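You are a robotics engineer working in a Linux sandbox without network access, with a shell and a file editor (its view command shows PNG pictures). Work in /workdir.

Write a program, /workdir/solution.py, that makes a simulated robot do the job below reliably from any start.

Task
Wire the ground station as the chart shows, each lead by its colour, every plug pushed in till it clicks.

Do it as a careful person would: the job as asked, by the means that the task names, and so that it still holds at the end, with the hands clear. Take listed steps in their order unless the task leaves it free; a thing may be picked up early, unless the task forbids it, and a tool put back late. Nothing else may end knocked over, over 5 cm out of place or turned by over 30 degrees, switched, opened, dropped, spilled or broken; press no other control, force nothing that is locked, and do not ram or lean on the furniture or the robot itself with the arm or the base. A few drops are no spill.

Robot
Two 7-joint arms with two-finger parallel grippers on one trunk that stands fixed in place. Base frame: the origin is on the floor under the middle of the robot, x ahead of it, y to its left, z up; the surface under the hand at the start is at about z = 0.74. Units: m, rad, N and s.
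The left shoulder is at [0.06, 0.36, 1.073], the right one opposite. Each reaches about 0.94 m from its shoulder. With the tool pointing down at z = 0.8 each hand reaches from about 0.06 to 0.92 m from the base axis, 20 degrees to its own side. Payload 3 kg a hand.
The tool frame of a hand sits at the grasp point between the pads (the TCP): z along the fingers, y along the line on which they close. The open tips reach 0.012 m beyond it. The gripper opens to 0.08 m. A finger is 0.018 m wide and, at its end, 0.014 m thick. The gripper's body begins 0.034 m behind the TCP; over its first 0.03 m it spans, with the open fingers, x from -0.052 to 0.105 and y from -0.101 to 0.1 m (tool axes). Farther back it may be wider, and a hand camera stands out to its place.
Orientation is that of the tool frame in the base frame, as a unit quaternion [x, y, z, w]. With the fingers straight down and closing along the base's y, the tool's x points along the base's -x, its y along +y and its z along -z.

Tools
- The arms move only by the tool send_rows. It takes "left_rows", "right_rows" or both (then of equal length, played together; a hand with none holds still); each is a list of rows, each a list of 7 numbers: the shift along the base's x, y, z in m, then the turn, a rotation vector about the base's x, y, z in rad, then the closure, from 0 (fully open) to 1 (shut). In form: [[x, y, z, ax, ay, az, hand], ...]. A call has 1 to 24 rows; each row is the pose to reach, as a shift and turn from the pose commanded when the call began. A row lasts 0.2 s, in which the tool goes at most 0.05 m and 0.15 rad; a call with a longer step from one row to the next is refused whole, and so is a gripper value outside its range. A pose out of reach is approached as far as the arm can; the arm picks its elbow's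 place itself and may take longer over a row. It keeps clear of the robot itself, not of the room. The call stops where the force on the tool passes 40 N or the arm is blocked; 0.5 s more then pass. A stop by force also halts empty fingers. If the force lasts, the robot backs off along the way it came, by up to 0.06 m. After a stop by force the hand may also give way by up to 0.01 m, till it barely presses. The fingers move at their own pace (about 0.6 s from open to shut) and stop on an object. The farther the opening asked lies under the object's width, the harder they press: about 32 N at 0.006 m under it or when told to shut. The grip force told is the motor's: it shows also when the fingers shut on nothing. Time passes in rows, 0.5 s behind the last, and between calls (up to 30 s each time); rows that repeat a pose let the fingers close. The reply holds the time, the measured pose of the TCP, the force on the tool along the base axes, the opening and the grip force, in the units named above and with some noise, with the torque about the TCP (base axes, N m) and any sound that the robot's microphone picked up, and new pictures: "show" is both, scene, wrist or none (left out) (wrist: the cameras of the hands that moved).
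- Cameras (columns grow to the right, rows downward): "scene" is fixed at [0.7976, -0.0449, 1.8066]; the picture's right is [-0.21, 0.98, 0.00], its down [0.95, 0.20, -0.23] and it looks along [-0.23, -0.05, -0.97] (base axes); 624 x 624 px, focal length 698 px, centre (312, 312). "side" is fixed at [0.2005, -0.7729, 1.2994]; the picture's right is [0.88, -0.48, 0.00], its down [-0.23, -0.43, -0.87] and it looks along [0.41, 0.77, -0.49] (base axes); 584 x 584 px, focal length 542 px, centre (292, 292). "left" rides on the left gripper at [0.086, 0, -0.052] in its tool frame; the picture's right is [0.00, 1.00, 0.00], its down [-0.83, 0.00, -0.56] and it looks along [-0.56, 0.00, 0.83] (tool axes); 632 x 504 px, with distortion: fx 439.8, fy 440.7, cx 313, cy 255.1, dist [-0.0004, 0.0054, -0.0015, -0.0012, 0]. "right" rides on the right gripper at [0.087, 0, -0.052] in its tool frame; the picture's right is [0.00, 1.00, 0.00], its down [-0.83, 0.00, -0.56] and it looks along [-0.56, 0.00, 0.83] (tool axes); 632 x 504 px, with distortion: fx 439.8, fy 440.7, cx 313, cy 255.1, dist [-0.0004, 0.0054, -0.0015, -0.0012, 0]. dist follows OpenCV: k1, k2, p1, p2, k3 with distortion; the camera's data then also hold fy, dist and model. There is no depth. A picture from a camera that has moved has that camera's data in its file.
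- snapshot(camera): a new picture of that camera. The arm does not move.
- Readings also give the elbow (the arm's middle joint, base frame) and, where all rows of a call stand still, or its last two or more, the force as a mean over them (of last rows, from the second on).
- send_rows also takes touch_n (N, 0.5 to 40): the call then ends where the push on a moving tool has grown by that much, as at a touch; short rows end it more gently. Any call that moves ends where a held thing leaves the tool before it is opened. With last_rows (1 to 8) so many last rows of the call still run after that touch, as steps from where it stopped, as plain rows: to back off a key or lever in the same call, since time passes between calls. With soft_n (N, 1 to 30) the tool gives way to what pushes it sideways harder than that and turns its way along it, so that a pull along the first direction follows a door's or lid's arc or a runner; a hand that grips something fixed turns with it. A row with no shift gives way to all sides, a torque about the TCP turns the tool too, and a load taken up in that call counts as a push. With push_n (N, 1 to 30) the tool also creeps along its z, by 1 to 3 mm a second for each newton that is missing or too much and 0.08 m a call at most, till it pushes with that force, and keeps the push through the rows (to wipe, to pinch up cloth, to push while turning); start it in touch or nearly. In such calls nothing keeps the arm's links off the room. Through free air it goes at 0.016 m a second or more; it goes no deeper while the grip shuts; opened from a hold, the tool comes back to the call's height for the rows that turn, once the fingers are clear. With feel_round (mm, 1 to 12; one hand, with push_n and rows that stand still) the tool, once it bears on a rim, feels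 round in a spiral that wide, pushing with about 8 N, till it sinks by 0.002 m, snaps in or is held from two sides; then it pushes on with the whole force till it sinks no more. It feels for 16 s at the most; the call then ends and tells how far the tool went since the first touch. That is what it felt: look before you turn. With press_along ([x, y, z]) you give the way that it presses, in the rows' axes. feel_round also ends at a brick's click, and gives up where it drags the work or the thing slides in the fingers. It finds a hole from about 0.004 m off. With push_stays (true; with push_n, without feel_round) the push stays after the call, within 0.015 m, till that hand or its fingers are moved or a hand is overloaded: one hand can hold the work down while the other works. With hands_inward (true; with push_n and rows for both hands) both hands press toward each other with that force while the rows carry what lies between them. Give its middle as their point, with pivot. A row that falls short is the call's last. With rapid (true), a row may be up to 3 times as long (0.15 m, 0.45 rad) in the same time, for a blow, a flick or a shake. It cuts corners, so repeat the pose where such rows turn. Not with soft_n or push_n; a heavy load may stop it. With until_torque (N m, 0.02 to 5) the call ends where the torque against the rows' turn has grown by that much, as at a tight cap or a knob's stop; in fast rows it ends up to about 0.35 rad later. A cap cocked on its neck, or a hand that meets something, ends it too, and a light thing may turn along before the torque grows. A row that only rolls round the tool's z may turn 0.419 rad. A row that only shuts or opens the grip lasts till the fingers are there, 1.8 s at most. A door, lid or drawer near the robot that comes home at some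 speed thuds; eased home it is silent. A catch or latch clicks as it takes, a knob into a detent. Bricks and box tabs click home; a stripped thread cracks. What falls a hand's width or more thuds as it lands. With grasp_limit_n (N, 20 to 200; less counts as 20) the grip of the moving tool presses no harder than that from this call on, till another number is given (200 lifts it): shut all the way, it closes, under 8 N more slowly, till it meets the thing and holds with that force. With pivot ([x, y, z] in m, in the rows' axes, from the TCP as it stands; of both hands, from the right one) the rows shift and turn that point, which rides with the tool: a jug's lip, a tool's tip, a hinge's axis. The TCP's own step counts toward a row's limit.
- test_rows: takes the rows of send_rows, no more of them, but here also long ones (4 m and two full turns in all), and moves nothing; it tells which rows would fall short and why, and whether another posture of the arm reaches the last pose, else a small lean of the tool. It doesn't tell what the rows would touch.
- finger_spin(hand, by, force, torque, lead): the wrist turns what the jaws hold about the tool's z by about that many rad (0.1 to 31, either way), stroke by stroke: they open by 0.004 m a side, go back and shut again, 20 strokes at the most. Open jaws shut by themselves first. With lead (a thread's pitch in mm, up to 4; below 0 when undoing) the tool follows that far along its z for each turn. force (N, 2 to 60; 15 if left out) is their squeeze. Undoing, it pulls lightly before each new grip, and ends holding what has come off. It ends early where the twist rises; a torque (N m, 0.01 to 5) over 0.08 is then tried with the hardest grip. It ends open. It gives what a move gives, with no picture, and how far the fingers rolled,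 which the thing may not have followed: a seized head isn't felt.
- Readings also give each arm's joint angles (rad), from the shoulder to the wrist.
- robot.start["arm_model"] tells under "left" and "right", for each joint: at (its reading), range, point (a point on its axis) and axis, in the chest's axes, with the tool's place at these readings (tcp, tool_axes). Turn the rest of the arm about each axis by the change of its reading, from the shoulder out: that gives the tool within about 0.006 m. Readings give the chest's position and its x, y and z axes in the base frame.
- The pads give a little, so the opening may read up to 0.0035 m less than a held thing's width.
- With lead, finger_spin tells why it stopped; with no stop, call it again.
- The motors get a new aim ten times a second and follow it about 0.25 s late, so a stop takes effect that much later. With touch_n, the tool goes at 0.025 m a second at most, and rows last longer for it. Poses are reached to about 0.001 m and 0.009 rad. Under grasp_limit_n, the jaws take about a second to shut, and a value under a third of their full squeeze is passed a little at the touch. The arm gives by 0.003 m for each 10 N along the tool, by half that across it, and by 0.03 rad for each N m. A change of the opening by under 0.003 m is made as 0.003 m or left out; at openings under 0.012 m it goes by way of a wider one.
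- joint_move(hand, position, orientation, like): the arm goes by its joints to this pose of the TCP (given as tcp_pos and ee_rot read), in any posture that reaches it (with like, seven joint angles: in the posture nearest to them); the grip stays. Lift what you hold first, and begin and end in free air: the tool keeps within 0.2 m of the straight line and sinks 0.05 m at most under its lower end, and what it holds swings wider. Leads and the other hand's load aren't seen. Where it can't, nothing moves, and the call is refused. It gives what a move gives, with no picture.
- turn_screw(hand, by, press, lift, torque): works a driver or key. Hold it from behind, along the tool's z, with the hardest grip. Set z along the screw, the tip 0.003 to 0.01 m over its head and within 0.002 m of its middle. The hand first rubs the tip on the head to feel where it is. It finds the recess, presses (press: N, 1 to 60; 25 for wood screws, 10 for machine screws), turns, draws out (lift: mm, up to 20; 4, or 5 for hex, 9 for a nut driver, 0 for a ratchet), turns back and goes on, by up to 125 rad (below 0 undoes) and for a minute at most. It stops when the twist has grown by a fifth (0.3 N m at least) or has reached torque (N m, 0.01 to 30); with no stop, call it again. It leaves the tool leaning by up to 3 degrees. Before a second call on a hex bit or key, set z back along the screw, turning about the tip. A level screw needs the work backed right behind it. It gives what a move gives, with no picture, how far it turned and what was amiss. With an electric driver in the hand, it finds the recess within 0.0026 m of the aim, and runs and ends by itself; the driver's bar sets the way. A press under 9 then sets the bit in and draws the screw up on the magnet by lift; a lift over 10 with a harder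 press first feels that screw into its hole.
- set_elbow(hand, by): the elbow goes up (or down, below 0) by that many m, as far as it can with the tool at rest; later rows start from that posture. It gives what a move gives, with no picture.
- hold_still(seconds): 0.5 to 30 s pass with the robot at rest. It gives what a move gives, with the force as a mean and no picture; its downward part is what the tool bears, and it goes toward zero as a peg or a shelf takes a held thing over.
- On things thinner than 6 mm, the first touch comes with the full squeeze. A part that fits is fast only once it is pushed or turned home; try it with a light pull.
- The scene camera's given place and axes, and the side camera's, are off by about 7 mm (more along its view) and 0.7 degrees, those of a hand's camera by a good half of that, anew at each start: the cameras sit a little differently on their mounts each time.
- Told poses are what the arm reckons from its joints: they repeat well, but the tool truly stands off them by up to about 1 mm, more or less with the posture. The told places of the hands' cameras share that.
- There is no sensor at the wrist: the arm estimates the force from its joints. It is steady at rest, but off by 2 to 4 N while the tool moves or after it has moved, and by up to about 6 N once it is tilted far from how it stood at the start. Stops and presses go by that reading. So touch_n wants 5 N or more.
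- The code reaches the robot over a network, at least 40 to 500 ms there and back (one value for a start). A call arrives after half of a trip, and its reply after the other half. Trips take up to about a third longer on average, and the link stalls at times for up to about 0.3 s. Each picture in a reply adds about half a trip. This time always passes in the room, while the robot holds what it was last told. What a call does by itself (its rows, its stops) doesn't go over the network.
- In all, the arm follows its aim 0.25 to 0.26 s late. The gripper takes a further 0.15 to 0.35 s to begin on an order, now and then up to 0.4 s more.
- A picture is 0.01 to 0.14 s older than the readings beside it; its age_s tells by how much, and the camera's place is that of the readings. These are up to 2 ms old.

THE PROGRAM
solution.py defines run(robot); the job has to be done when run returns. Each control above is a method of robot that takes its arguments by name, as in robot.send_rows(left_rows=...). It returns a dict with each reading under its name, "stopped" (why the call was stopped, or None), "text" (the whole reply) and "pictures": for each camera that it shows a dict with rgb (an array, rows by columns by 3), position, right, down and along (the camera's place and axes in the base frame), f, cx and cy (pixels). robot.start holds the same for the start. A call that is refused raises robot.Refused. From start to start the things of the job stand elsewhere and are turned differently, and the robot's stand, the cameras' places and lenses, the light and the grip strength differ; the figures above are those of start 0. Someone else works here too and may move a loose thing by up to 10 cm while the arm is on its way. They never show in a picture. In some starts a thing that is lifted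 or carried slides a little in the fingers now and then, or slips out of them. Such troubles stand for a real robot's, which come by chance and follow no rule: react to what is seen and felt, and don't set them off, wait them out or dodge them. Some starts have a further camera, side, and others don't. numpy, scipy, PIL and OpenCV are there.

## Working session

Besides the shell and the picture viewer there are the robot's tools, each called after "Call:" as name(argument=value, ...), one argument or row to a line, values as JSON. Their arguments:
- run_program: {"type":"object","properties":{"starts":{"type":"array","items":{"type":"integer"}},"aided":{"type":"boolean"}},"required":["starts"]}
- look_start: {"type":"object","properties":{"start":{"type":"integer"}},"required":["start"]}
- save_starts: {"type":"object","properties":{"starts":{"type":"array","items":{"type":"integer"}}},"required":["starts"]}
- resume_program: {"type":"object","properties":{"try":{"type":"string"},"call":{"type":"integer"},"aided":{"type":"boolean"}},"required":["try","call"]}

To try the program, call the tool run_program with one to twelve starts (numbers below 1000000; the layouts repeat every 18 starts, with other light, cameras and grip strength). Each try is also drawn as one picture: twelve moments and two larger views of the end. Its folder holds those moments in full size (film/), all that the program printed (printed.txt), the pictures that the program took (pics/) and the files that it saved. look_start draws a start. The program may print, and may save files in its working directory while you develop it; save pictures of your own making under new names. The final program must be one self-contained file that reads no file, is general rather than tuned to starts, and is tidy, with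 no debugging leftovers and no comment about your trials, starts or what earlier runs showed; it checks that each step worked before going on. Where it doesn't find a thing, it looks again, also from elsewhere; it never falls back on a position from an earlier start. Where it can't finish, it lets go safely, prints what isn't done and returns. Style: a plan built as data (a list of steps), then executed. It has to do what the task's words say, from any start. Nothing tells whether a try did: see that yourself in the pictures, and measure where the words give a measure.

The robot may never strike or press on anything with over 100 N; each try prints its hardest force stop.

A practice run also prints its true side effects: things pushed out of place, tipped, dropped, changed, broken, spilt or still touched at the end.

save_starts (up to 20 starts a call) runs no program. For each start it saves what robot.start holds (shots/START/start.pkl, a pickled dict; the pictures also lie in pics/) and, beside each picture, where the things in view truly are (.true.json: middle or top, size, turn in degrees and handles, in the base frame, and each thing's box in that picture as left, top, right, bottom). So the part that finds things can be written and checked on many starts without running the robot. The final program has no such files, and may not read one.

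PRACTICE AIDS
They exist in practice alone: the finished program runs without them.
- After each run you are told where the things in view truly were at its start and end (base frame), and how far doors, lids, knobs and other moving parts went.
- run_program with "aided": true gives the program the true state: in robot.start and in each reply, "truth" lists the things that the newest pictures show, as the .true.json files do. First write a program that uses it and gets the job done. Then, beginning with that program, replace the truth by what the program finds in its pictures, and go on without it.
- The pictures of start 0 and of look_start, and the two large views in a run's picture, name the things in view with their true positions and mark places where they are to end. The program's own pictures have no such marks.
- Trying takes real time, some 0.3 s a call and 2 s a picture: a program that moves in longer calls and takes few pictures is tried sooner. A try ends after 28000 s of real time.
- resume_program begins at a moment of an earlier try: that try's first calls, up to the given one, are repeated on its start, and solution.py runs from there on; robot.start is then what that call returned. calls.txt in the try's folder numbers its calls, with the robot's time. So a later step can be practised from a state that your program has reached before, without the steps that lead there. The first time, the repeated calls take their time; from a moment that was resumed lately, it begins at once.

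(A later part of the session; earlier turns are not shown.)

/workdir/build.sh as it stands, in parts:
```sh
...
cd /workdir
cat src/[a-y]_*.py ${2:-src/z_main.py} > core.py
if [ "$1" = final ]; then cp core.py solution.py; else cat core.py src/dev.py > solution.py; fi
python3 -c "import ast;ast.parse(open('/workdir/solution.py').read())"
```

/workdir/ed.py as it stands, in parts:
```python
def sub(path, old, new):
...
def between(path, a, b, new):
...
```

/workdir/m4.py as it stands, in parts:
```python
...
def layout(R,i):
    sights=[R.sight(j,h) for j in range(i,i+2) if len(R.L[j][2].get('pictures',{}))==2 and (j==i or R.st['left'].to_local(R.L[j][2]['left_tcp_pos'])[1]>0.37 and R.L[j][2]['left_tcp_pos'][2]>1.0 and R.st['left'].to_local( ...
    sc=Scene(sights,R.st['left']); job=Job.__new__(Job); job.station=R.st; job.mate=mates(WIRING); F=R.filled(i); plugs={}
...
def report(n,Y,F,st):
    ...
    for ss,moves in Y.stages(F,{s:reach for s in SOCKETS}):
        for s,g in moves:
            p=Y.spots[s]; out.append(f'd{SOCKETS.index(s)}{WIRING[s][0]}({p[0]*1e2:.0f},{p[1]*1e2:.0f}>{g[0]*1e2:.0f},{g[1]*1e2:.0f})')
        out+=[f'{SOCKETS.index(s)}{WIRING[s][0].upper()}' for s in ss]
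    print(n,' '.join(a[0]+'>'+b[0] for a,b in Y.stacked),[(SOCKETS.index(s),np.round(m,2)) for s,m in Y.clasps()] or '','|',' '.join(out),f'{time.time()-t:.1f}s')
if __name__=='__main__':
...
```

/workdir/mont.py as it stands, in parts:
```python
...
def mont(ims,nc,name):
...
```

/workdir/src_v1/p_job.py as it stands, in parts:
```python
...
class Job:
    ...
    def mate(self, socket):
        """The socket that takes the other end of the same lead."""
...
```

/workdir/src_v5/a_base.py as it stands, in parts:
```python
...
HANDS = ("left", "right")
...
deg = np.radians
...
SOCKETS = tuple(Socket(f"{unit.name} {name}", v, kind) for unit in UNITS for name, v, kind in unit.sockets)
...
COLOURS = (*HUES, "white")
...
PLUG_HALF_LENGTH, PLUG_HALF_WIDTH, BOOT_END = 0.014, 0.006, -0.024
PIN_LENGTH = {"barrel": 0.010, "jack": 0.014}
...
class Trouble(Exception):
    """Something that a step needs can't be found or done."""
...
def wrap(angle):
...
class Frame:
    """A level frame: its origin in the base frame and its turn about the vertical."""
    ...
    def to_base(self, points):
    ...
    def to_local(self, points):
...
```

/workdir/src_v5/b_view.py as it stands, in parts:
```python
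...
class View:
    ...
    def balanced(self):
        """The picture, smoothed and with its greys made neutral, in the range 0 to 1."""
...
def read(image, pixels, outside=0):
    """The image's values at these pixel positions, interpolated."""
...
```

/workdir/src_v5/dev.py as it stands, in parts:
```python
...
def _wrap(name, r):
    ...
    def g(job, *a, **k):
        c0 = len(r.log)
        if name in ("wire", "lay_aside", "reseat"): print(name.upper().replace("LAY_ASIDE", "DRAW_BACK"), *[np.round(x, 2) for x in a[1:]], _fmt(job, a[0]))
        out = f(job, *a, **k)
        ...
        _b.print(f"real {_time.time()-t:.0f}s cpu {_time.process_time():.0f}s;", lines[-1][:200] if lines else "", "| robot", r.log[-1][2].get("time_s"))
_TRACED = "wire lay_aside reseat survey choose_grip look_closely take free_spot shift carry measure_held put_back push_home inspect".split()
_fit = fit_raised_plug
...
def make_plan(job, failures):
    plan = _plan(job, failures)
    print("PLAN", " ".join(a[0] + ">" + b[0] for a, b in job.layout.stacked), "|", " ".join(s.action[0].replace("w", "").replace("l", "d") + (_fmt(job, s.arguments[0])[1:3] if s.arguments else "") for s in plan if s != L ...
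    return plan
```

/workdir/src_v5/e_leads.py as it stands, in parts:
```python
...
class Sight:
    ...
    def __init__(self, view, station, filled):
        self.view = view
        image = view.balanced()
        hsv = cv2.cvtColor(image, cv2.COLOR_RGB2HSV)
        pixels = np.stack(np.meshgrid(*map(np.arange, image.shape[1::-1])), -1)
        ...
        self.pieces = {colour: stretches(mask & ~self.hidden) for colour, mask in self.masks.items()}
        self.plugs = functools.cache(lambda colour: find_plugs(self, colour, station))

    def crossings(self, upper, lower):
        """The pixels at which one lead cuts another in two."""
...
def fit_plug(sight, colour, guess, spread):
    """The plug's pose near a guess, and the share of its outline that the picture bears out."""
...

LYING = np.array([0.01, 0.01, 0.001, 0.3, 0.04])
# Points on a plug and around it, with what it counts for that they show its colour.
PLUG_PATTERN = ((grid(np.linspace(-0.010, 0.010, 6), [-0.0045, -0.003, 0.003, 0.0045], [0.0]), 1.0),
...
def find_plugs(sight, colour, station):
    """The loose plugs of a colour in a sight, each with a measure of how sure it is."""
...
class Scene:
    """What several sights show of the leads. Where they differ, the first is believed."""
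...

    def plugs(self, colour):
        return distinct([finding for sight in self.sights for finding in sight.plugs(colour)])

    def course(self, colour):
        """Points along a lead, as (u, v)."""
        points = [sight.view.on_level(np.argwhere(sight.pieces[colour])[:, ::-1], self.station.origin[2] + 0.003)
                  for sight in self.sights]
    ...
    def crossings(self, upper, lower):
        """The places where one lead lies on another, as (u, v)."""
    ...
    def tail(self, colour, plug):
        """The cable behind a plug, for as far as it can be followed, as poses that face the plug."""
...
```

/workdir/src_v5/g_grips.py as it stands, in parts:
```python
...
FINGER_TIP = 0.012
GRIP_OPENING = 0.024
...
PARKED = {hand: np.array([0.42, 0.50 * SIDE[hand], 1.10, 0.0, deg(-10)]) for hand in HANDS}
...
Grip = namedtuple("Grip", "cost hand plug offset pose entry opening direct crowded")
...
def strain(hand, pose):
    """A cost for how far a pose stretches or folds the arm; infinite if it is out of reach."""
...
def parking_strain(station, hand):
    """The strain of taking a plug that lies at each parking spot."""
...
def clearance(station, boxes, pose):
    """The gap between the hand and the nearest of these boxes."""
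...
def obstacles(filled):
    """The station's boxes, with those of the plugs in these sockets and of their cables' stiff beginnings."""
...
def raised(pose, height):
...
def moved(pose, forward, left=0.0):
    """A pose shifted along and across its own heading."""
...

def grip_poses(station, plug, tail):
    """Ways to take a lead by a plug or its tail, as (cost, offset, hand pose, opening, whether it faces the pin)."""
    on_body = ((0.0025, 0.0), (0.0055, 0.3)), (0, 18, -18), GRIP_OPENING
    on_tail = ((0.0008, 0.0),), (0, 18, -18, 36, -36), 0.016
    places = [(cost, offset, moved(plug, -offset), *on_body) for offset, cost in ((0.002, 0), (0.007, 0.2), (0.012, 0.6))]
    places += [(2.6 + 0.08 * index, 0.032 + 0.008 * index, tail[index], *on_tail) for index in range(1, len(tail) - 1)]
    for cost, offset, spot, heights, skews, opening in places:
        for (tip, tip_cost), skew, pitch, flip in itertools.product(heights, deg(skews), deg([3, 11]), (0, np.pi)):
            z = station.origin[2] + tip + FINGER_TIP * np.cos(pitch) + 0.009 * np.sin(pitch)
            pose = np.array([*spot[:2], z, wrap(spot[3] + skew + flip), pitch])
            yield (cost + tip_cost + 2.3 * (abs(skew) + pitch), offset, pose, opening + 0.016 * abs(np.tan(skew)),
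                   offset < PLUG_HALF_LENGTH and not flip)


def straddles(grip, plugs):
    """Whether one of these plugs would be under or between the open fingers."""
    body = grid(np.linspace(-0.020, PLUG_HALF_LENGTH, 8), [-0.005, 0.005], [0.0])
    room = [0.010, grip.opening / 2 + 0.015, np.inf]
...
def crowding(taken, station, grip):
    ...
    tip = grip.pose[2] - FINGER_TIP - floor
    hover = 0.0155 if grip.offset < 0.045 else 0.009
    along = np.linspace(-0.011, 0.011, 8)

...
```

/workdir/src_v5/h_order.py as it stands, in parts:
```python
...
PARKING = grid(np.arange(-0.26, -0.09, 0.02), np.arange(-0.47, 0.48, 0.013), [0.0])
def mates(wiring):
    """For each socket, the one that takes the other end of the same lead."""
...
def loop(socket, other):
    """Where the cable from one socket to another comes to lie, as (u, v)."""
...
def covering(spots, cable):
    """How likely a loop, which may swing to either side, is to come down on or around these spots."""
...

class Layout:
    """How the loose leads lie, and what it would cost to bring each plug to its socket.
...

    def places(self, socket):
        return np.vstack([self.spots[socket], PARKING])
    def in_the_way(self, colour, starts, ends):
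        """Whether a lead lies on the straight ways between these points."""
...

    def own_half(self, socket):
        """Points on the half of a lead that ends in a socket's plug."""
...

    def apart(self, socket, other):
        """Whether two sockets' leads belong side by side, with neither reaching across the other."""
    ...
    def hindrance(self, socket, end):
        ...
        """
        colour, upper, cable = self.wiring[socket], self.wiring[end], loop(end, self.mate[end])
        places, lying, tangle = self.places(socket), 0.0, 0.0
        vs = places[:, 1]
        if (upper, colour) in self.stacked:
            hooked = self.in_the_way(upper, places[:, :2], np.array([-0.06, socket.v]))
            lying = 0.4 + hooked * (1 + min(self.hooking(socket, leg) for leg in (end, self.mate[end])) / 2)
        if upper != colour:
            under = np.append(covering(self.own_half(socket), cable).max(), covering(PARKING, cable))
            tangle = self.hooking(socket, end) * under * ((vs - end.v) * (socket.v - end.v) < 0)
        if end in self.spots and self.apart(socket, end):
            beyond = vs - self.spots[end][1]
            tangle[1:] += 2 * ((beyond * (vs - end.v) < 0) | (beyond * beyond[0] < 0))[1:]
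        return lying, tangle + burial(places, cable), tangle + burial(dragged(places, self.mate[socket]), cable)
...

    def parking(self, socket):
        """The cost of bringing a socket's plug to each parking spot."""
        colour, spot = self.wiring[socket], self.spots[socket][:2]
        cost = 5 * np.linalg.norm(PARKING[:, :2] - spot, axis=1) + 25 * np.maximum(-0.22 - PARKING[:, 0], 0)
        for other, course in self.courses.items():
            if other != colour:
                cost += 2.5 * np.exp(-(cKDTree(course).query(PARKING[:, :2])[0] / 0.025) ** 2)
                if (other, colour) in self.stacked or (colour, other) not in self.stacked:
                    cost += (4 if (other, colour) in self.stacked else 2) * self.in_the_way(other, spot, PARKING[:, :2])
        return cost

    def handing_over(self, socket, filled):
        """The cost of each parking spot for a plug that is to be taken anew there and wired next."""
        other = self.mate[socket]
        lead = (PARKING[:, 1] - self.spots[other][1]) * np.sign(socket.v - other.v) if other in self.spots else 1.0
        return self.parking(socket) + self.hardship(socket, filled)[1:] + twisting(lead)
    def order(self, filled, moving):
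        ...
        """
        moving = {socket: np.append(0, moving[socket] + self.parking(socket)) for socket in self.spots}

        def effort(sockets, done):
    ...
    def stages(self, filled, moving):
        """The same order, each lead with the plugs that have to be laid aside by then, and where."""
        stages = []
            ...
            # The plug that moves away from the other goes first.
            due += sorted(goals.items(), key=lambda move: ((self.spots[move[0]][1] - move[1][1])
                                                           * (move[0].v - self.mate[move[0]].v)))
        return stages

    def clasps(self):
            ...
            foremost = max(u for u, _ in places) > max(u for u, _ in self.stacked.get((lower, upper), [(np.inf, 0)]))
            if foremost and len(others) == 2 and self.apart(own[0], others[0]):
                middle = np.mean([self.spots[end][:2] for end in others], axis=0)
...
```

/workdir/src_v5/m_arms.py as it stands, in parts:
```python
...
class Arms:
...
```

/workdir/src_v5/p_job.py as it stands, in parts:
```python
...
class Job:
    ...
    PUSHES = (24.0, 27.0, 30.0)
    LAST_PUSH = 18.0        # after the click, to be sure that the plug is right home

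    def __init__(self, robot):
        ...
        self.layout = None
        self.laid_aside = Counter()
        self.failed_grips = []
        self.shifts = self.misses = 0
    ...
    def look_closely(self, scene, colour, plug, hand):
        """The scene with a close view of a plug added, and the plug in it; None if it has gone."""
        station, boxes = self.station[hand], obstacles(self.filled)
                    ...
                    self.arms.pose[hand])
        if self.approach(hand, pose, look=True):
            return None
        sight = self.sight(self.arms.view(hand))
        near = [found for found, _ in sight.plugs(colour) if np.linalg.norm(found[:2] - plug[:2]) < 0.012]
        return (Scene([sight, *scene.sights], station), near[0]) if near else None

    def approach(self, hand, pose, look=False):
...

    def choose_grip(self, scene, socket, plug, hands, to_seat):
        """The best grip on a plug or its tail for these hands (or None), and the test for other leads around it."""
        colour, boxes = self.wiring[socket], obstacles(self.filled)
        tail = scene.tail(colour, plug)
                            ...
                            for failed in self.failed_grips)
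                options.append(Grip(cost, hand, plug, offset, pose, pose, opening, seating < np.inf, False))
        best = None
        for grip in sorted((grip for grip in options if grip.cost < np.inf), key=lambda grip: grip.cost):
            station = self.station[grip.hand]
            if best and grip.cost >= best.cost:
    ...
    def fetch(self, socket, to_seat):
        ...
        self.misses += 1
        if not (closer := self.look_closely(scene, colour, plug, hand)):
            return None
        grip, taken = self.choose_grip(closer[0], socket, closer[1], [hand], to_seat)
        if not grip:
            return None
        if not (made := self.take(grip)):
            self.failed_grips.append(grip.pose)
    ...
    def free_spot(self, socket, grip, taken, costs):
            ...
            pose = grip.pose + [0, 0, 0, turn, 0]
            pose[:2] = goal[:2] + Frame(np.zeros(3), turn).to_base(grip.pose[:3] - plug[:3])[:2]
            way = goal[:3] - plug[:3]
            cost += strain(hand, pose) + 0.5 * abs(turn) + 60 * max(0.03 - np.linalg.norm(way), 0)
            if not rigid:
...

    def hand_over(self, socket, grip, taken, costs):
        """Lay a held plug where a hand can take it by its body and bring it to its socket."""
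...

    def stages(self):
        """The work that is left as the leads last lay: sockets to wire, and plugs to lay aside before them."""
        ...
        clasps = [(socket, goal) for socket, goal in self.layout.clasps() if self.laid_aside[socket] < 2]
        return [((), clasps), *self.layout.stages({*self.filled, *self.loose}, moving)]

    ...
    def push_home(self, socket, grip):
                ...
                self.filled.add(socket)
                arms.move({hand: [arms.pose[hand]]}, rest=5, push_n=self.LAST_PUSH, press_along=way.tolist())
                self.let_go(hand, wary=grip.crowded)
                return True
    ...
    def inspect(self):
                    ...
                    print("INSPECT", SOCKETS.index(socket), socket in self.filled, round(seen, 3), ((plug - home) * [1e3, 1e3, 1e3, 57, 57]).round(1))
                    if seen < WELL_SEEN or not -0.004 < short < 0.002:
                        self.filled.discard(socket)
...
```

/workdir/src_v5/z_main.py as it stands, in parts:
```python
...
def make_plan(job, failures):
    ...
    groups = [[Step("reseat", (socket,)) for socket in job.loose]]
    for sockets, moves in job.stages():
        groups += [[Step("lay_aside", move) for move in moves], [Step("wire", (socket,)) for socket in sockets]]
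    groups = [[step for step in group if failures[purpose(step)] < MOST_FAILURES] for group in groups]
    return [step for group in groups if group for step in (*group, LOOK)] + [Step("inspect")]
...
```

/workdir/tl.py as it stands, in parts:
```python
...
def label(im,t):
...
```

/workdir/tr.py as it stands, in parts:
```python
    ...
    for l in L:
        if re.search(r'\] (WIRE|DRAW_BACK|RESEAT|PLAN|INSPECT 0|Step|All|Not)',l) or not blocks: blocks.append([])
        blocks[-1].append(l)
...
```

```bash
cd /workdir && python3 - <<'E'
from ed import *
sub('e_leads.py','''        self.view = view
        image = view.balanced()
        hsv''','''        self.view, self.station, self.found = view, station, {}
        image = view.balanced()
        hsv''')
sub('e_leads.py','''        self.plugs = functools.cache(lambda colour: find_plugs(self, colour, station))
''','''
    def plugs(self, colour):
        if colour not in self.found:
            self.found[colour] = find_plugs(self, colour, self.station)
        return self.found[colour]
''')
sub('e_leads.py','''LYING = np.array([0.01, 0.01, 0.001, 0.3, 0.04])
''','''# How far a plug is likely to be from a first guess: flat on the table, and propped up by a cable.
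LYING = np.array([0.01, 0.01, 0.001, 0.3, 0.04])
PROPPED = np.array([0.015, 0.015, 0.015, 0.3, 0.3])
''')
between('g_grips.py','def grip_poses(','def straddles(','''def grip_poses(station, plug, tail):
    """Ways to take a lead by a plug or its tail, as (cost, offset, hand pose, opening, whether it faces the pin)."""
    floor = station.origin[2]
    on_body = max(floor, plug[2] - PLUG_HALF_WIDTH - 0.004), ((0.0025, 0.0), (0.0055, 0.3)), (0, 18, -18), GRIP_OPENING
    on_tail = floor, ((0.0008, 0.0),), (0, 18, -18, 36, -36), 0.016
    places = [(cost, offset, moved(plug, -offset), *on_body)
              for offset, cost in ((0.002, 0), (0.007, 0.2), (0.012, 0.6))]
    places += [(2.6 + 0.08 * index, 0.032 + 0.008 * index, tail[index], *on_tail) for index in range(1, len(tail) - 1)]
    for cost, offset, spot, level, heights, skews, opening in places:
        for (tip, tip_cost), skew, pitch, flip in itertools.product(heights, deg(skews), deg([3, 11]), (0, np.pi)):
            z = level + tip + FINGER_TIP * np.cos(pitch) + 0.009 * np.sin(pitch)
            pose = np.array([*spot[:2], z, wrap(spot[3] + skew + flip), pitch])
            yield (cost + tip_cost + 2.3 * (abs(skew) + pitch), offset, pose, opening + 0.016 * abs(np.tan(skew)),
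                   offset < PLUG_HALF_LENGTH and not flip)


''')
sub('g_grips.py','''    hover = 0.0155 if grip.offset < 0.045 else 0.009
''','''    hover = max(grip.plug[2] - floor, PLUG_HALF_WIDTH) + 0.0095 if grip.offset < 0.045 else 0.009
''')

between('h_order.py','class Layout:','    def places(self','''# A cable that lies on a plug or close behind it: a socket of its lead, the crossing as (u, v, yaw), and the way to
# move it so that the plug comes free, as (u, v).
Cover = namedtuple("Cover", "socket crossing way")


class Layout:
    """How the leads lie, and what it would cost to bring each loose plug to its socket.

    A plug that is carried over a cable which lies on its own lead hooks the two together, and they pull
    at each other the more, the farther apart they belong. So leads go from the top down, and a plug that
    would be buried or fenced in by an earlier lead is laid aside first.

    A plug's costs are arrays over its places: first where it lies, then each parking spot.
    """

    def __init__(self, scene, plugs, wiring):
        self.wiring, self.mate = wiring, mates(wiring)
        self.spots = {socket: np.array([*scene.station.to_local(plug[:3])[:2], wrap(plug[3] - scene.station.yaw)])
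                      for socket, plug in plugs.items()}
        self.loose = {wiring[socket] for socket in plugs}
        self.courses = {colour: course for colour in COLOURS if len(course := scene.course(colour))}
        self.stacked = {(upper, lower): places for upper, lower in itertools.permutations(self.courses, 2)
                        if lower in self.loose and (places := scene.crossings(upper, lower))}
        self.covers = {socket: cover for socket in self.spots if (cover := self.cover(socket))}
        self.hindrance = functools.cache(self.hindrance)

    def cover(self, socket):
        """The cable that could be lifted off a socket's plug with a short move, if there is one."""
        plug = Frame(np.append(self.spots[socket][:2], 0), self.spots[socket][2])
        tip = plug.to_base([PLUG_HALF_LENGTH + PIN_LENGTH[socket.kind], 0, 0])[:2]
        for other, upper in self.wiring.items():
            for place in self.stacked.get((upper, self.wiring[socket]), []):
                along, across, _ = plug.to_local([*place, 0])
                near = self.courses[upper][np.linalg.norm(self.courses[upper] - place, axis=1) < 0.025]
                # Near the station, the cables that are in hang over the table.
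                if -0.07 < along < 0.02 and abs(across) < 0.018 and (upper in self.loose or place[0] < -0.15):
                    course, normal = np.linalg.eigh(np.cov(np.vstack([near, place, place]).T))[1].T[::-1]
                    depth = (tip - place) @ normal
                    if abs(depth) < 0.05:
                        return Cover(other, (*place, np.arctan2(course[1], course[0])),
                                     normal * (depth + np.copysign(0.04, depth)))
        return None

    def pinning(self, socket, upper):
        """How firmly a lead holds down a socket's lead: 0 if not at all, 1 if it can't simply be lifted off."""
        if (upper, self.wiring[socket]) not in self.stacked:
            return 0.0
        covers = [self.covers[end] for end in (socket, self.mate[socket]) if end in self.covers]
        return 0.3 if any(self.wiring[cover.socket] == upper for cover in covers) else 1.0

''')
between('h_order.py','    def own_half(','    def apart(','')
between('h_order.py','''        colour, upper, cable = self.wiring[socket]''','''        if end in self.spots and self.apart''','''        colour, upper, cable = self.wiring[socket], self.wiring[end], loop(end, self.mate[end])
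        places, lying, tangle = self.places(socket), 0.0, 0.0
        vs = places[:, 1]
        if pinning := self.pinning(socket, upper):
            hooked = self.in_the_way(upper, places[:, :2], np.array([-0.06, socket.v]))
            lying = pinning * (0.4 + hooked * (1 + min(self.hooking(socket, leg) for leg in (end, self.mate[end])) / 2))
        if upper != colour:
            # A bight slides out from under a loop, so only the line between a lead's two plugs counts.
            line = np.linspace(places[0], (places[0] + self.spots.get(self.mate[socket], places[0])) / 2, 8)
            under = np.append(covering(line, cable).max(), covering(PARKING, cable))
            tangle = self.hooking(socket, end) * under * ((vs - end.v) * (socket.v - end.v) < 0)
''')
between('h_order.py','    def parking(self','    def handing_over(','''    def parking(self, socket):
        """The cost of bringing a socket's plug to each parking spot."""
        colour, spot = self.wiring[socket], self.spots[socket][:2]
        cost = 5 * np.linalg.norm(PARKING[:, :2] - spot, axis=1) + 25 * np.maximum(-0.22 - PARKING[:, 0], 0)
        for other, course in self.courses.items():
            if other != colour:
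                cost += 2.5 * np.exp(-(cKDTree(course).query(PARKING[:, :2])[0] / 0.025) ** 2)
                crossing = self.in_the_way(other, spot, PARKING[:, :2])
                if pinning := self.pinning(socket, other):
                    cost += pinning * (2.5 * (other in self.loose) + 4 * crossing)
                elif other in self.loose and (colour, other) not in self.stacked:
                    cost += 2 * crossing
        return cost

''')
sub('h_order.py','''        moving = {socket: np.append(0, moving[socket] + self.parking(socket)) for socket in self.spots}
''','''        # What the leads that are in do to a plug isn't undone by moving it.
        moving = {socket: np.append(0, moving[socket] + self.parking(socket)
                                    + sum(self.hindrance(socket, end)[1][0] for end in filled))
                  for socket in self.spots}
''')
sub('h_order.py','''            if foremost and len(others) == 2 and self.apart(own[0], others[0]):''','''            if foremost and own and len(others) == 2 and self.apart(own[0], others[0]):''')

# --- job
sub('p_job.py','''    LAST_PUSH = 18.0        # after the click, to be sure that the plug is right home
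''','')
sub('p_job.py','''                arms.move({hand: [arms.pose[hand]]}, rest=5, push_n=self.LAST_PUSH, press_along=way.tolist())
''','')
sub('p_job.py','''        self.laid_aside = Counter()
''','''        self.laid_aside, self.uncovered = Counter(), Counter()
''')
sub('p_job.py','''        near = [found for found, _ in sight.plugs(colour) if np.linalg.norm(found[:2] - plug[:2]) < 0.012]
        return (Scene([sight, *scene.sights], station), near[0]) if near else None
''','''        found = [found for found, _ in sight.plugs(colour)]
        propped = (fit_plug(sight, colour, flat, PROPPED)[0] for flat in found)
        near = (near for near in itertools.chain(found, propped) if np.linalg.norm(near[:2] - plug[:2]) < 0.012)
        return Scene([sight, *scene.sights], station), next(near, None)
''')
sub('p_job.py','''"""The scene with a close view of a plug added, and the plug in it; None if it has gone."""''','''"""The scene with a close view of a plug added, and the plug in that view or None."""''')
sub('p_job.py','''        if self.approach(hand, pose, look=True):
            return None
''','''        if self.approach(hand, pose, look=True):
            return scene, None
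''')
sub('p_job.py','''    def choose_grip(self, scene, socket, plug, hands, to_seat):
        """The best grip on a plug or its tail for these hands (or None), and the test for other leads around it."""
''','''    def choose_grip(self, scene, socket, plug, hands, to_seat=False, offsets=(0.0, np.inf)):
        """The best grip on a plug or its tail for these hands (or None), and the test for other leads around it."""
''')
sub('p_job.py','''                options.append(Grip(cost, hand, plug, offset, pose, pose, opening, seating < np.inf, False))
        best = None
        for grip in sorted((grip for grip in options if grip.cost < np.inf), key=lambda grip: grip.cost):
''','''                if cost < np.inf and offsets[0] < offset < offsets[1]:
                    options.append(Grip(cost, hand, plug, offset, pose, pose, opening, seating < np.inf, False))
        best = None
        for grip in sorted(options, key=lambda grip: grip.cost):
''')
sub('p_job.py','''        if not (closer := self.look_closely(scene, colour, plug, hand)):
            return None
        grip, taken = self.choose_grip(closer[0], socket, closer[1], [hand], to_seat)
        if not grip:
            return None
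''','''        scene, close = self.look_closely(scene, colour, plug, hand)
        if close is not None:
            grip, taken = self.choose_grip(scene, socket, close, [hand], to_seat)
        elif self.misses > 2:
            # A plug that can't be made out where it lies is drawn out by its cable.
            grip, taken = self.choose_grip(scene, socket, plug, [hand], offsets=(0.06, np.inf))
        else:
            return None
        if not grip:
            return None
''')
sub('p_job.py','''            pose[:2] = goal[:2] + Frame(np.zeros(3), turn).to_base(grip.pose[:3] - plug[:3])[:2]
''','''            pose[:2] = goal[:2] + Frame(np.zeros(3), turn).to_base(grip.pose[:3] - plug[:3])[:2]
            pose[2] = min(pose[2], station.origin[2] + 0.02)
''')
sub('p_job.py','''    def hand_over(self, socket''','''    def uncover(self, socket):
        """Lift another lead's cable off a plug and lay it down a little way off."""
        arms, station = self.arms, self.station["left"]
        self.uncovered[socket] += 1
        scene = self.survey([self.wiring[socket]])
        if not (cover := self.layout.covers.get(socket)):
            return
        (u, v, yaw), way = cover.crossing, np.array([*(station.axes @ [*cover.way, 0]), 0, 0])
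        # The cable is taken like the tail of a plug at the crossing, on one side or the other.
        grips = [self.choose_grip(scene, cover.socket, moved(station.pose(u, v, 0.003, yaw + flip), 0.015), HANDS,
                                  offsets=(0.03, 0.085))[0] for flip in (0, np.pi)]
        grips = [grip for grip in grips if grip and strain(grip.hand, grip.pose + way) < np.inf
                 and clearance(station, obstacles(self.filled), grip.pose + way) > 0.003]
        grip = min(grips, key=lambda grip: grip.cost, default=None)
        if not grip or self.approach(grip.hand, self.above(grip.hand, grip.entry, 0.12)):
            raise Trouble(f"the cable on the {self.wiring[socket]} plug can't be reached")
        held = self.take(grip)
        done = held and arms.feel(grip.hand, [raised(held.pose, 0.035), raised(held.pose + way, 0.035),
                                              raised(held.pose + way, 0.005)], limit=7)
        self.let_go(grip.hand, grip.opening)
        if not done:
            self.failed_grips.append(grip.pose)
            raise Trouble(f"the cable on the {self.wiring[socket]} plug couldn't be lifted off")

    def hand_over(self, socket''')
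sub('p_job.py','''    def stages(self):''','''    def covered(self, sockets):
        """The plugs of these sockets' leads that a cable should be lifted off."""
        return [socket for socket in self.layout.covers
                if {socket, self.mate[socket]} & set(sockets) and self.uncovered[socket] < 2]

    def stages(self):''')
sub('p_job.py','not -0.004 < short < 0.002','not -0.004 < short < 0.0012')
sub('z_main.py','''        groups += [[Step("lay_aside", move) for move in moves], [Step("wire", (socket,)) for socket in sockets]]
''','''        for group in ([Step("lay_aside", move) for move in moves], [Step("wire", (socket,)) for socket in sockets]):
            covered = job.covered([step.arguments[0] for step in group])
            groups += [[Step("uncover", (socket,)) for socket in covered], group]
''')
# dev
s=open('src/dev.py').read()
s=s.replace('("wire", "lay_aside", "reseat")','("wire", "lay_aside", "reseat", "uncover")').replace('"wire lay_aside reseat ','"wire lay_aside reseat uncover ')
s=s.replace('''" ".join(a[0] + ">" + b[0] for a, b in job.layout.stacked), "|"''','''" ".join(a[0] + ">" + b[0] for a, b in job.layout.stacked), *[f"cover{SOCKETS.index(k)}" for k in job.layout.covers], "|"''')
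open('src/dev.py','w').write(s)
s=open('tr.py').read()
s=s.replace("WIRE|DRAW_BACK|RESEAT","WIRE|DRAW_BACK|UNCOVER|RESEAT")
open('tr.py','w').write(s)
s=open('m4.py').read()
s=s.replace("or '','|'","or '',{SOCKETS.index(s):(WIRING[c.socket],np.round(c.crossing,2),np.round(c.way,2)) for s,c in Y.covers.items()} or '','|'")
open('m4.py','w').write(s)
E
./build.sh dev && rm lay18.pkl && python3 m4.py all
```

```text
0 g>w b>w   | d5r(-3,15>-10,9) d0r(-4,24>-10,27) 1Y 2Y d6g(-11,-33>-16,-42) d3g(-15,-24>-16,-35) 9B 7B 5R 0R 3G 6G 4W 8W 0.8s
1 r>y w>b   | d9b(-3,-15>-12,-24) 4W 8W d6g(-3,-38>-16,-43) d3g(-3,-29>-10,-37) 9B 7B d0r(-9,30>-10,30) 5R 0R d1y(-4,17>-10,15) 1Y 2Y 3G 6G 1.0s
2 y>b w>g  {3: ('white', array([-0.17, -0.19, -3.09]), array([-0.  ,  0.05]))} | d7b(-3,8>-10,8) d0r(-5,32>-14,38) d5r(-10,24>-10,31) 1Y 2Y d8w(-4,-18>-10,-20) d4w(-3,-9>-10,-8) d6g(-12,-26>-18,-40) d3g(-16,-18>-20,-34) 9B 7B 4W 8W 3G 6G 5R 0R 0.9s
3    | 1Y 2Y d7b(-7,3>-20,2) d6g(-6,-35>-16,-43) d3g(-11,-28>-12,-37) 4W 8W 9B 7B 3G 6G d0r(-7,36>-14,36) 5R 0R 0.9s
4    | d7b(-4,5>-10,4) d9b(-4,-5>-10,-3) d6g(-7,-33>-16,-43) d3g(-6,-24>-10,-37) 9B 7B d1y(-7,18>-10,18) 1Y 2Y 4W 8W 3G 6G d0r(-1,43>-14,43) d5r(3,35>-10,35) 5R 0R 0.9s
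5 y>r y>b   | d1y(-2,17>-10,19) d7b(-4,9>-14,6) 1Y 2Y d6g(-17,-34>-18,-39) d3g(-20,-26>-22,-33) 9B 7B 4W 8W 3G 6G d0r(-9,36>-14,40) d5r(-5,28>-10,34) 5R 0R 0.9s
6    | 4W 8W 9B 7B d0r(-3,35>-14,35) 5R 0R d1y(-5,19>-10,18) 1Y 2Y d6g(5,-44>-16,-44) d3g(4,-35>-10,-38) 3G 6G 0.9s
7 g>w   | d7b(-4,7>-10,6) d6g(-6,-24>-16,-39) d3g(-11,-16>-22,-33) 9B 7B 2Y 1Y 3G 6G 4W 8W d0r(-6,36>-12,32) 5R 0R 0.9s
8 g>w   | d9b(-7,1>-10,-4) d7b(-11,9>-20,2) d6g(-22,-25>-22,-39) d3g(-19,-16>-22,-33) 4W 8W 9B 7B d2y(-3,15>-10,17) 2Y 1Y 3G 6G d0r(-4,37>-14,38) 5R 0R 1.0s
9 b>w w>b   | 8W 4W d6g(-15,-38>-16,-43) d3g(-10,-30>-12,-37) 9B 7B d2y(-8,15>-10,15) 2Y 1Y 3G 6G d0r(-0,36>-14,38) d5r(-5,28>-10,31) 5R 0R 0.9s
10 g>w   | d7b(-5,3>-10,2) d6g(-16,-31>-20,-43) d3g(-20,-25>-14,-37) d8w(-5,-24>-10,-22) 9B 7B 1Y 2Y 3G 6G 4W 8W 5R 0R 0.9s
11 r>y y>r g>w   | 1Y 2Y d8w(-3,-29>-10,-26) d9b(-6,-12>-22,-16) 4W 8W d6g(-5,-41>-16,-43) d3g(-4,-32>-10,-37) 9B 7B 3G 6G 5R 0R 1.0s
12 b>w w>b   | d2y(-3,10>-10,10) d6g(-7,-33>-16,-40) d3g(-12,-26>-20,-34) 4W 8W 9B 7B d5r(-2,30>-10,30) d0r(-8,37>-14,38) 5R 0R 1Y 2Y 3G 6G 0.9s
13 y>b   | 1Y 2Y d4w(-3,-13>-10,-8) d8w(-8,-21>-10,-20) d6g(-15,-37>-16,-39) d3g(-15,-28>-22,-33) 9B 7B 4W 8W 3G 6G d0r(-6,39>-14,39) 5R 0R 0.9s
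14    | d4w(-6,-20>-10,-9) d8w(-4,-29>-10,-21) d6g(-5,-37>-16,-43) d3g(-10,-30>-12,-37) 9B 7B 1Y 2Y 4W 8W 3G 6G 5R 0R 0.7s
15 w>b   | d7b(-8,4>-18,9) d6g(-12,-33>-16,-39) d3g(-16,-25>-22,-33) 8W 4W 9B 7B 1Y 2Y 3G 6G d0r(4,42>-14,43) d5r(8,35>-10,35) 5R 0R 0.8s
16    | d7b(-7,5>-20,6) d6g(-5,-35>-16,-43) d3g(-5,-26>-10,-37) 4W 8W 9B 7B 1Y 2Y 3G 6G d0r(-6,41>-14,41) 5R 0R 0.8s
17 r>y y>b b>y b>w [(2, array([-0.12, -0.05]))]  | d4w(-5,-13>-10,-5) d6g(-8,-37>-16,-43) d3g(-8,-28>-10,-37) 9B 7B 4W 8W d0r(-8,32>-12,32) d5r(-3,25>-10,26) 5R 0R 1Y 2Y 3G 6G 1.0s
```

```bash
cd /workdir && python3 - <<'E'
from ed import *
sub('h_order.py','''            tangle = self.hooking(socket, end) * under * ((vs - end.v) * (socket.v - end.v) < 0)
''','''            tangle = under * (0.5 + self.hooking(socket, end) * ((vs - end.v) * (socket.v - end.v) < 0))
''')
sub('h_order.py','''        """The same order, each lead with the plugs that have to be laid aside by then, and where."""''','''        """The same order, each lead with the other leads that have to be laid aside by then, plug by plug."""''')
sub('h_order.py','''            due += sorted(goals.items(), key=lambda move: ((self.spots[move[0]][1] - move[1][1])
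                                                           * (move[0].v - self.mate[move[0]].v)))
''','''            due.append(sorted(goals.items(), key=lambda move: ((self.spots[move[0]][1] - move[1][1])
                                                               * (move[0].v - self.mate[move[0]].v))))
''')
sub('p_job.py','return [((), clasps), ','return [((), [clasps]), ')
sub('z_main.py','''    for sockets, moves in job.stages():
        for group in ([Step("lay_aside", move) for move in moves], [Step("wire", (socket,)) for socket in sockets]):
''','''    for sockets, leads in job.stages():
        asides = [[Step("lay_aside", move) for move in moves] for moves in leads]
        for group in (*asides, [Step("wire", (socket,)) for socket in sockets]):
''')
s=open('m4.py').read()
s=s.replace("for s,g in moves:","for s,g in sum(moves,[]):")
open('m4.py','w').write(s)
E
./build.sh dev && python3 m4.py all
```

```text
0 g>w b>w   | d5r(-3,15>-10,5) d0r(-4,24>-10,31) 1Y 2Y d6g(-11,-33>-16,-42) d3g(-15,-24>-16,-35) 9B 7B 0R 5R 3G 6G 4W 8W 1.1s
1 r>y w>b   | d9b(-3,-15>-22,-14) d6g(-3,-38>-16,-43) d3g(-3,-29>-10,-37) 4W 8W 9B 7B d0r(-9,30>-10,30) d1y(-4,17>-10,15) 5R 0R 1Y 2Y 3G 6G 1.3s
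2 y>b w>g  {3: ('white', array([-0.17, -0.19, -3.09]), array([-0.  ,  0.05]))} | d7b(-3,8>-10,6) d0r(-5,32>-14,38) d5r(-10,24>-10,31) 1Y 2Y d8w(-4,-18>-10,-37) d4w(-3,-9>-10,-5) d6g(-12,-26>-18,-40) d3g(-16,-18>-20,-34) 9B 7B 8W 4W 3G 6G 5R 0R 1.2s
3    | 1Y 2Y d7b(-7,3>-22,4) d6g(-6,-35>-16,-43) d3g(-11,-28>-12,-37) 4W 8W 9B 7B 3G 6G d0r(-7,36>-14,36) 5R 0R 1.2s
4    | d1y(-7,18>-10,18) 1Y 2Y d7b(-4,5>-20,6) d9b(-4,-5>-22,-0) d6g(-7,-33>-16,-43) d3g(-6,-24>-10,-37) 4W 8W 9B 7B 3G 6G d0r(-1,43>-14,43) d5r(3,35>-10,35) 5R 0R 1.2s
5 y>r y>b   | d1y(-2,17>-10,19) d9b(-6,1>-22,-1) d7b(-4,9>-22,4) d0r(-9,36>-14,40) d5r(-5,28>-10,34) 1Y 2Y 4W 8W d6g(-17,-34>-18,-39) d3g(-20,-26>-22,-33) 9B 7B 3G 6G 5R 0R 1.4s
6    | d7b(-14,3>-18,9) d9b(-12,-5>-22,-0) 4W 8W 9B 7B d1y(-5,19>-10,19) d0r(-3,35>-14,38) d5r(-8,28>-10,31) 1Y 2Y d6g(5,-44>-16,-44) d3g(4,-35>-10,-38) 3G 6G 5R 0R 1.3s
7 g>w   | d9b(-8,-0>-22,-1) d7b(-4,7>-20,5) d6g(-6,-24>-16,-39) d3g(-11,-16>-22,-33) 4W 8W 9B 7B 2Y 1Y 3G 6G d0r(-6,36>-12,32) 5R 0R 1.1s
8 g>w   | d9b(-7,1>-22,-1) d7b(-11,9>-22,4) d6g(-22,-25>-22,-39) d3g(-19,-16>-22,-33) 4W 8W 9B 7B d2y(-3,15>-10,17) 2Y 1Y 3G 6G d0r(-4,37>-14,38) 5R 0R 1.3s
9 b>w w>b   | 8W 4W d6g(-15,-38>-16,-43) d3g(-10,-30>-12,-37) 9B 7B d2y(-8,15>-10,15) d0r(-0,36>-14,38) d5r(-5,28>-10,31) 2Y 1Y 3G 6G 5R 0R 1.3s
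10 g>w   | d7b(-5,3>-16,47) d9b(-8,-5>-10,22) d1y(-14,16>-14,21) d2y(-15,9>-20,14) 3G 6G d8w(-5,-24>-10,-24) 4W 8W 9B 7B 2Y 1Y 5R 0R 1.2s
11 r>y y>r g>w   | 1Y 2Y d8w(-3,-29>-10,-26) d9b(-6,-12>-22,-16) 4W 8W d6g(-5,-41>-16,-43) d3g(-4,-32>-10,-37) 9B 7B 3G 6G 5R 0R 1.3s
12 b>w w>b   | d2y(-3,10>-10,10) 1Y 2Y d9b(-6,-15>-22,-16) d6g(-7,-33>-16,-40) d3g(-12,-26>-20,-34) 4W 8W 9B 7B 3G 6G d0r(-8,37>-14,39) d5r(-2,30>-10,32) 5R 0R 1.3s
13 y>b   | 1Y 2Y d8w(-8,-21>-10,-37) d4w(-3,-13>-10,-7) d6g(-15,-37>-16,-39) d3g(-15,-28>-22,-33) 9B 7B 8W 4W 3G 6G d0r(-6,39>-14,39) 5R 0R 1.2s
14    | d4w(-6,-20>-10,-7) d8w(-4,-29>-12,-37) d6g(-5,-37>-16,-43) d3g(-10,-30>-12,-37) 9B 7B 1Y 2Y 8W 4W 3G 6G 5R 0R 1.2s
15 w>b   | d7b(-8,4>-18,9) d6g(-12,-33>-16,-39) d3g(-16,-25>-22,-33) 8W 4W 9B 7B 1Y 2Y 3G 6G d0r(4,42>-14,43) d5r(8,35>-10,35) 5R 0R 1.3s
16    | d7b(-7,5>-20,6) d9b(-10,-3>-22,-0) d6g(-5,-35>-16,-43) d3g(-5,-26>-10,-37) 4W 8W 9B 7B 1Y 2Y 3G 6G d0r(-6,41>-14,41) 5R 0R 1.2s
17 r>y y>b b>y b>w [(2, array([-0.12, -0.05]))]  | d4w(-5,-13>-10,-5) d6g(-8,-37>-16,-43) d3g(-8,-28>-10,-37) 9B 7B 4W 8W d0r(-8,32>-12,32) d5r(-3,25>-10,26) 5R 0R 1Y 2Y 3G 6G 1.3s
```

```bash
cd /workdir && sed -i 's/tangle = under \* (0.5 + self/tangle = under * (0.2 + self/' src/h_order.py && ./build.sh dev && python3 m4.py all | sed 's/([^)]*)//g'; python3 m4.py 012_start55:0 012_start54:0 012_start61:0 012_start66:0 2>&1 | tail -4
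```

```text
0 g>w b>w   | d5r d0r 1Y 2Y d6g d3g 9B 7B 5R 0R 3G 6G 4W 8W 1.1s
1 r>y w>b   | d9b 4W 8W d6g d3g 9B 7B d0r 5R 0R d1y 1Y 2Y 3G 6G 1.3s
2 y>b w>g  {3: , array)} | d7b d0r d5r 1Y 2Y d4w d8w d6g d3g 9B 7B 4W 8W 3G 6G 5R 0R 1.2s
3    | 1Y 2Y d7b d6g d3g 4W 8W 9B 7B 3G 6G d0r 5R 0R 1.3s
4    | d7b d9b d6g d3g 4W 8W 9B 7B d1y 1Y 2Y 3G 6G d0r d5r 5R 0R 1.3s
5 y>r y>b   | d1y d7b 1Y 2Y d6g d3g 9B 7B 4W 8W 3G 6G d0r d5r 5R 0R 1.4s
6    | d7b 4W 8W 9B 7B d1y 1Y 2Y d6g d3g 3G 6G d0r d5r 5R 0R 1.4s
7 g>w   | d7b d6g d3g 9B 7B 2Y 1Y 4W 8W 3G 6G d0r 5R 0R 1.3s
8 g>w   | d9b d7b d6g d3g 4W 8W 9B 7B d2y 2Y 1Y 3G 6G d0r 5R 0R 1.4s
9 b>w w>b   | 8W 4W d6g d3g 9B 7B d2y 2Y 1Y 3G 6G d0r d5r 5R 0R 1.5s
10 g>w   | d7b d6g d3g d8w 9B 7B 1Y 2Y 3G 6G 4W 8W 5R 0R 1.4s
11 r>y y>r g>w   | 1Y 2Y d8w d9b 4W 8W d6g d3g 9B 7B 3G 6G 5R 0R 1.3s
12 b>w w>b   | d2y 1Y 2Y d9b d6g d3g 4W 8W 9B 7B 3G 6G d0r d5r 5R 0R 1.3s
13 y>b   | 1Y 2Y d4w d8w d6g d3g 9B 7B 4W 8W 3G 6G d0r 5R 0R 1.2s
14    | d4w d8w d6g d3g 9B 7B 1Y 2Y 8W 4W 3G 6G 5R 0R 1.2s
15 w>b   | d7b d6g d3g 8W 4W 9B 7B 1Y 2Y 3G 6G d0r d5r 5R 0R 1.2s
16    | d7b d6g d3g 4W 8W 9B 7B 1Y 2Y 3G 6G d0r 5R 0R 1.2s
17 r>y y>b b>y b>w [)]  | d4w d6g d3g 9B 7B 4W 8W d0r d5r 5R 0R 1Y 2Y 3G 6G 1.3s
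  File "/workdir/vz.py", line 20, in __init__
    s.d=d; s.L=pickle.load(open(d+'/log.pkl','rb')); s.E=pickle.load(open(d+'/events.pkl','rb'))
                           ~~~~^^^^^^^^^^^^^^^^^^^
FileNotFoundError: [Errno 2] No such file or directory: '/workdir/runs/012_start54/log.pkl'
```

```bash
cd /workdir && sed -i 's/cost += pinning \* (2.5 \* (other in self.loose)/cost += pinning * (4 * (other in self.loose)/' src/h_order.py && ./build.sh dev && python3 m4.py all | sed 's/([^)]*)//g' | grep '>' ; cat > t12.py <<'E'
# offline: run uncover / plan on logged survey pictures with a fake arm
from vz import *
from top import surveys, top
from collections import Counter
class FakeArms:
    def __init__(s): s.pose={h:PARKED[h].copy() for h in HANDS}; s.log=[]
    def set_opening(s,*a): pass
    def grip(s,*a): pass
    def move(s,paths,**k):
        for h,p in paths.items(): s.pose[h]=p[-1]
    def feel(s,h,p,limit=0,look=False): s.pose[h]=p[-1]; s.log.append((h,p)); return True
for a in sys.argv[1:]:
    n,*idx=a.split(':'); R=Run(n); S=surveys(R); ims=[]
    for i in ([min(S,key=lambda s:abs(s-int(k))) for k in idx] or S):
        job=Job.__new__(Job); job.arms=FakeArms(); job.station=R.st; job.reach={h:parking_strain(R.st[h],h) for h in HANDS}
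        job.wiring=WIRING; job.mate=mates(WIRING); job.filled=set(R.filled(i)); job.loose={}; job.laid_aside=Counter(); job.uncovered=Counter(); job.failed_grips=[]; job.shifts=job.misses=0
        if len(R.L[i][2].get('pictures',{}))<2: continue
        job.look_both=lambda poses:{h:R.view(i,h) for h in HANDS}
        job.holds=lambda g:True
        sc=job.survey([]); job.survey=lambda c:sc
        for s,c in job.layout.covers.items():
            job.arms.log.clear()
            try: job.uncover(s); msg=''
            except Trouble as t: msg=str(t)
            im=top(R,i,res=0.001,us=(0.02,-0.34),vs=(c.crossing[1]+0.18,c.crossing[1]-0.18)); px=lambda p:(int((c.crossing[1]+0.18-p[1])/0.001),int((0.02-p[0])/0.001))
            cv2.arrowedLine(im,px(c.crossing),px(np.array(c.crossing[:2])+c.way),(255,0,255),1)
            if not msg:
                h,p=[l for l in job.arms.log if len(l[1])==3][0]; cv2.arrowedLine(im,px(R.st[h].to_local(p[0][:3])),px(R.st[h].to_local(p[2][:3])),(0,255,255),1)
            print(n,i,SOCKETS.index(s),WIRING[c.socket],msg); ims.append(label(im,f'{n[-2:]} {i} {SOCKETS.index(s)}'))
    globals().setdefault('ALL',[]).extend(ims)
if ALL: mont(ALL[:12],4,'v/w.png')
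E
python3 t12.py 012_start56:8:110:135:194 012_start59:30:104:133:172:185:243 012_start55:86:159:172
```

```text
0 g>w b>w   | d5r d0r 1Y 2Y d6g d3g 9B 7B 5R 0R 3G 6G 4W 8W 1.1s
1 r>y w>b   | d6g d3g 9B 7B d0r 5R 0R 1Y 2Y 4W 8W 3G 6G 1.3s
2 y>b w>g  {3: , array)} | d7b d0r d5r 1Y 2Y d4w d8w d6g d3g 9B 7B 4W 8W 3G 6G 5R 0R 1.1s
5 y>r y>b   | d1y d7b 1Y 2Y d6g d3g 9B 7B 4W 8W 3G 6G 5R 0R 1.2s
7 g>w   | d7b d6g d3g 9B 7B 2Y 1Y 4W 8W 3G 6G d0r 5R 0R 1.0s
8 g>w   | d9b d7b d6g d3g 4W 8W 9B 7B d2y 2Y 1Y 3G 6G d0r 5R 0R 1.1s
9 b>w w>b   | 8W 4W d6g d3g 9B 7B d2y 2Y 1Y 3G 6G d0r d5r 5R 0R 1.1s
10 g>w   | 1Y 2Y d7b 4W 8W d6g d3g 9B 7B 3G 6G 5R 0R 1.1s
11 r>y y>r g>w   | 1Y 2Y d9b 4W 8W d6g d3g 9B 7B 3G 6G 5R 0R 1.2s
12 b>w w>b   | d2y 1Y 2Y d6g d3g 4W 8W 9B 7B 3G 6G d0r d5r 5R 0R 1.2s
13 y>b   | 1Y 2Y d4w d8w d6g d3g 9B 7B 4W 8W 3G 6G d0r 5R 0R 1.1s
15 w>b   | d7b d6g d3g 8W 4W 9B 7B 1Y 2Y 3G 6G d0r d5r 5R 0R 1.1s
17 r>y y>b b>y b>w [)]  | d4w d6g d3g 9B 7B 4W 8W d0r d5r 5R 0R 1Y 2Y 3G 6G 1.2s
012_start56 8 3 white 
012_start56 110 3 white 
012_start59 133 7 red 
012_start59 172 8 blue the cable on the white plug can't be reached
012_start55 86 4 blue 
```

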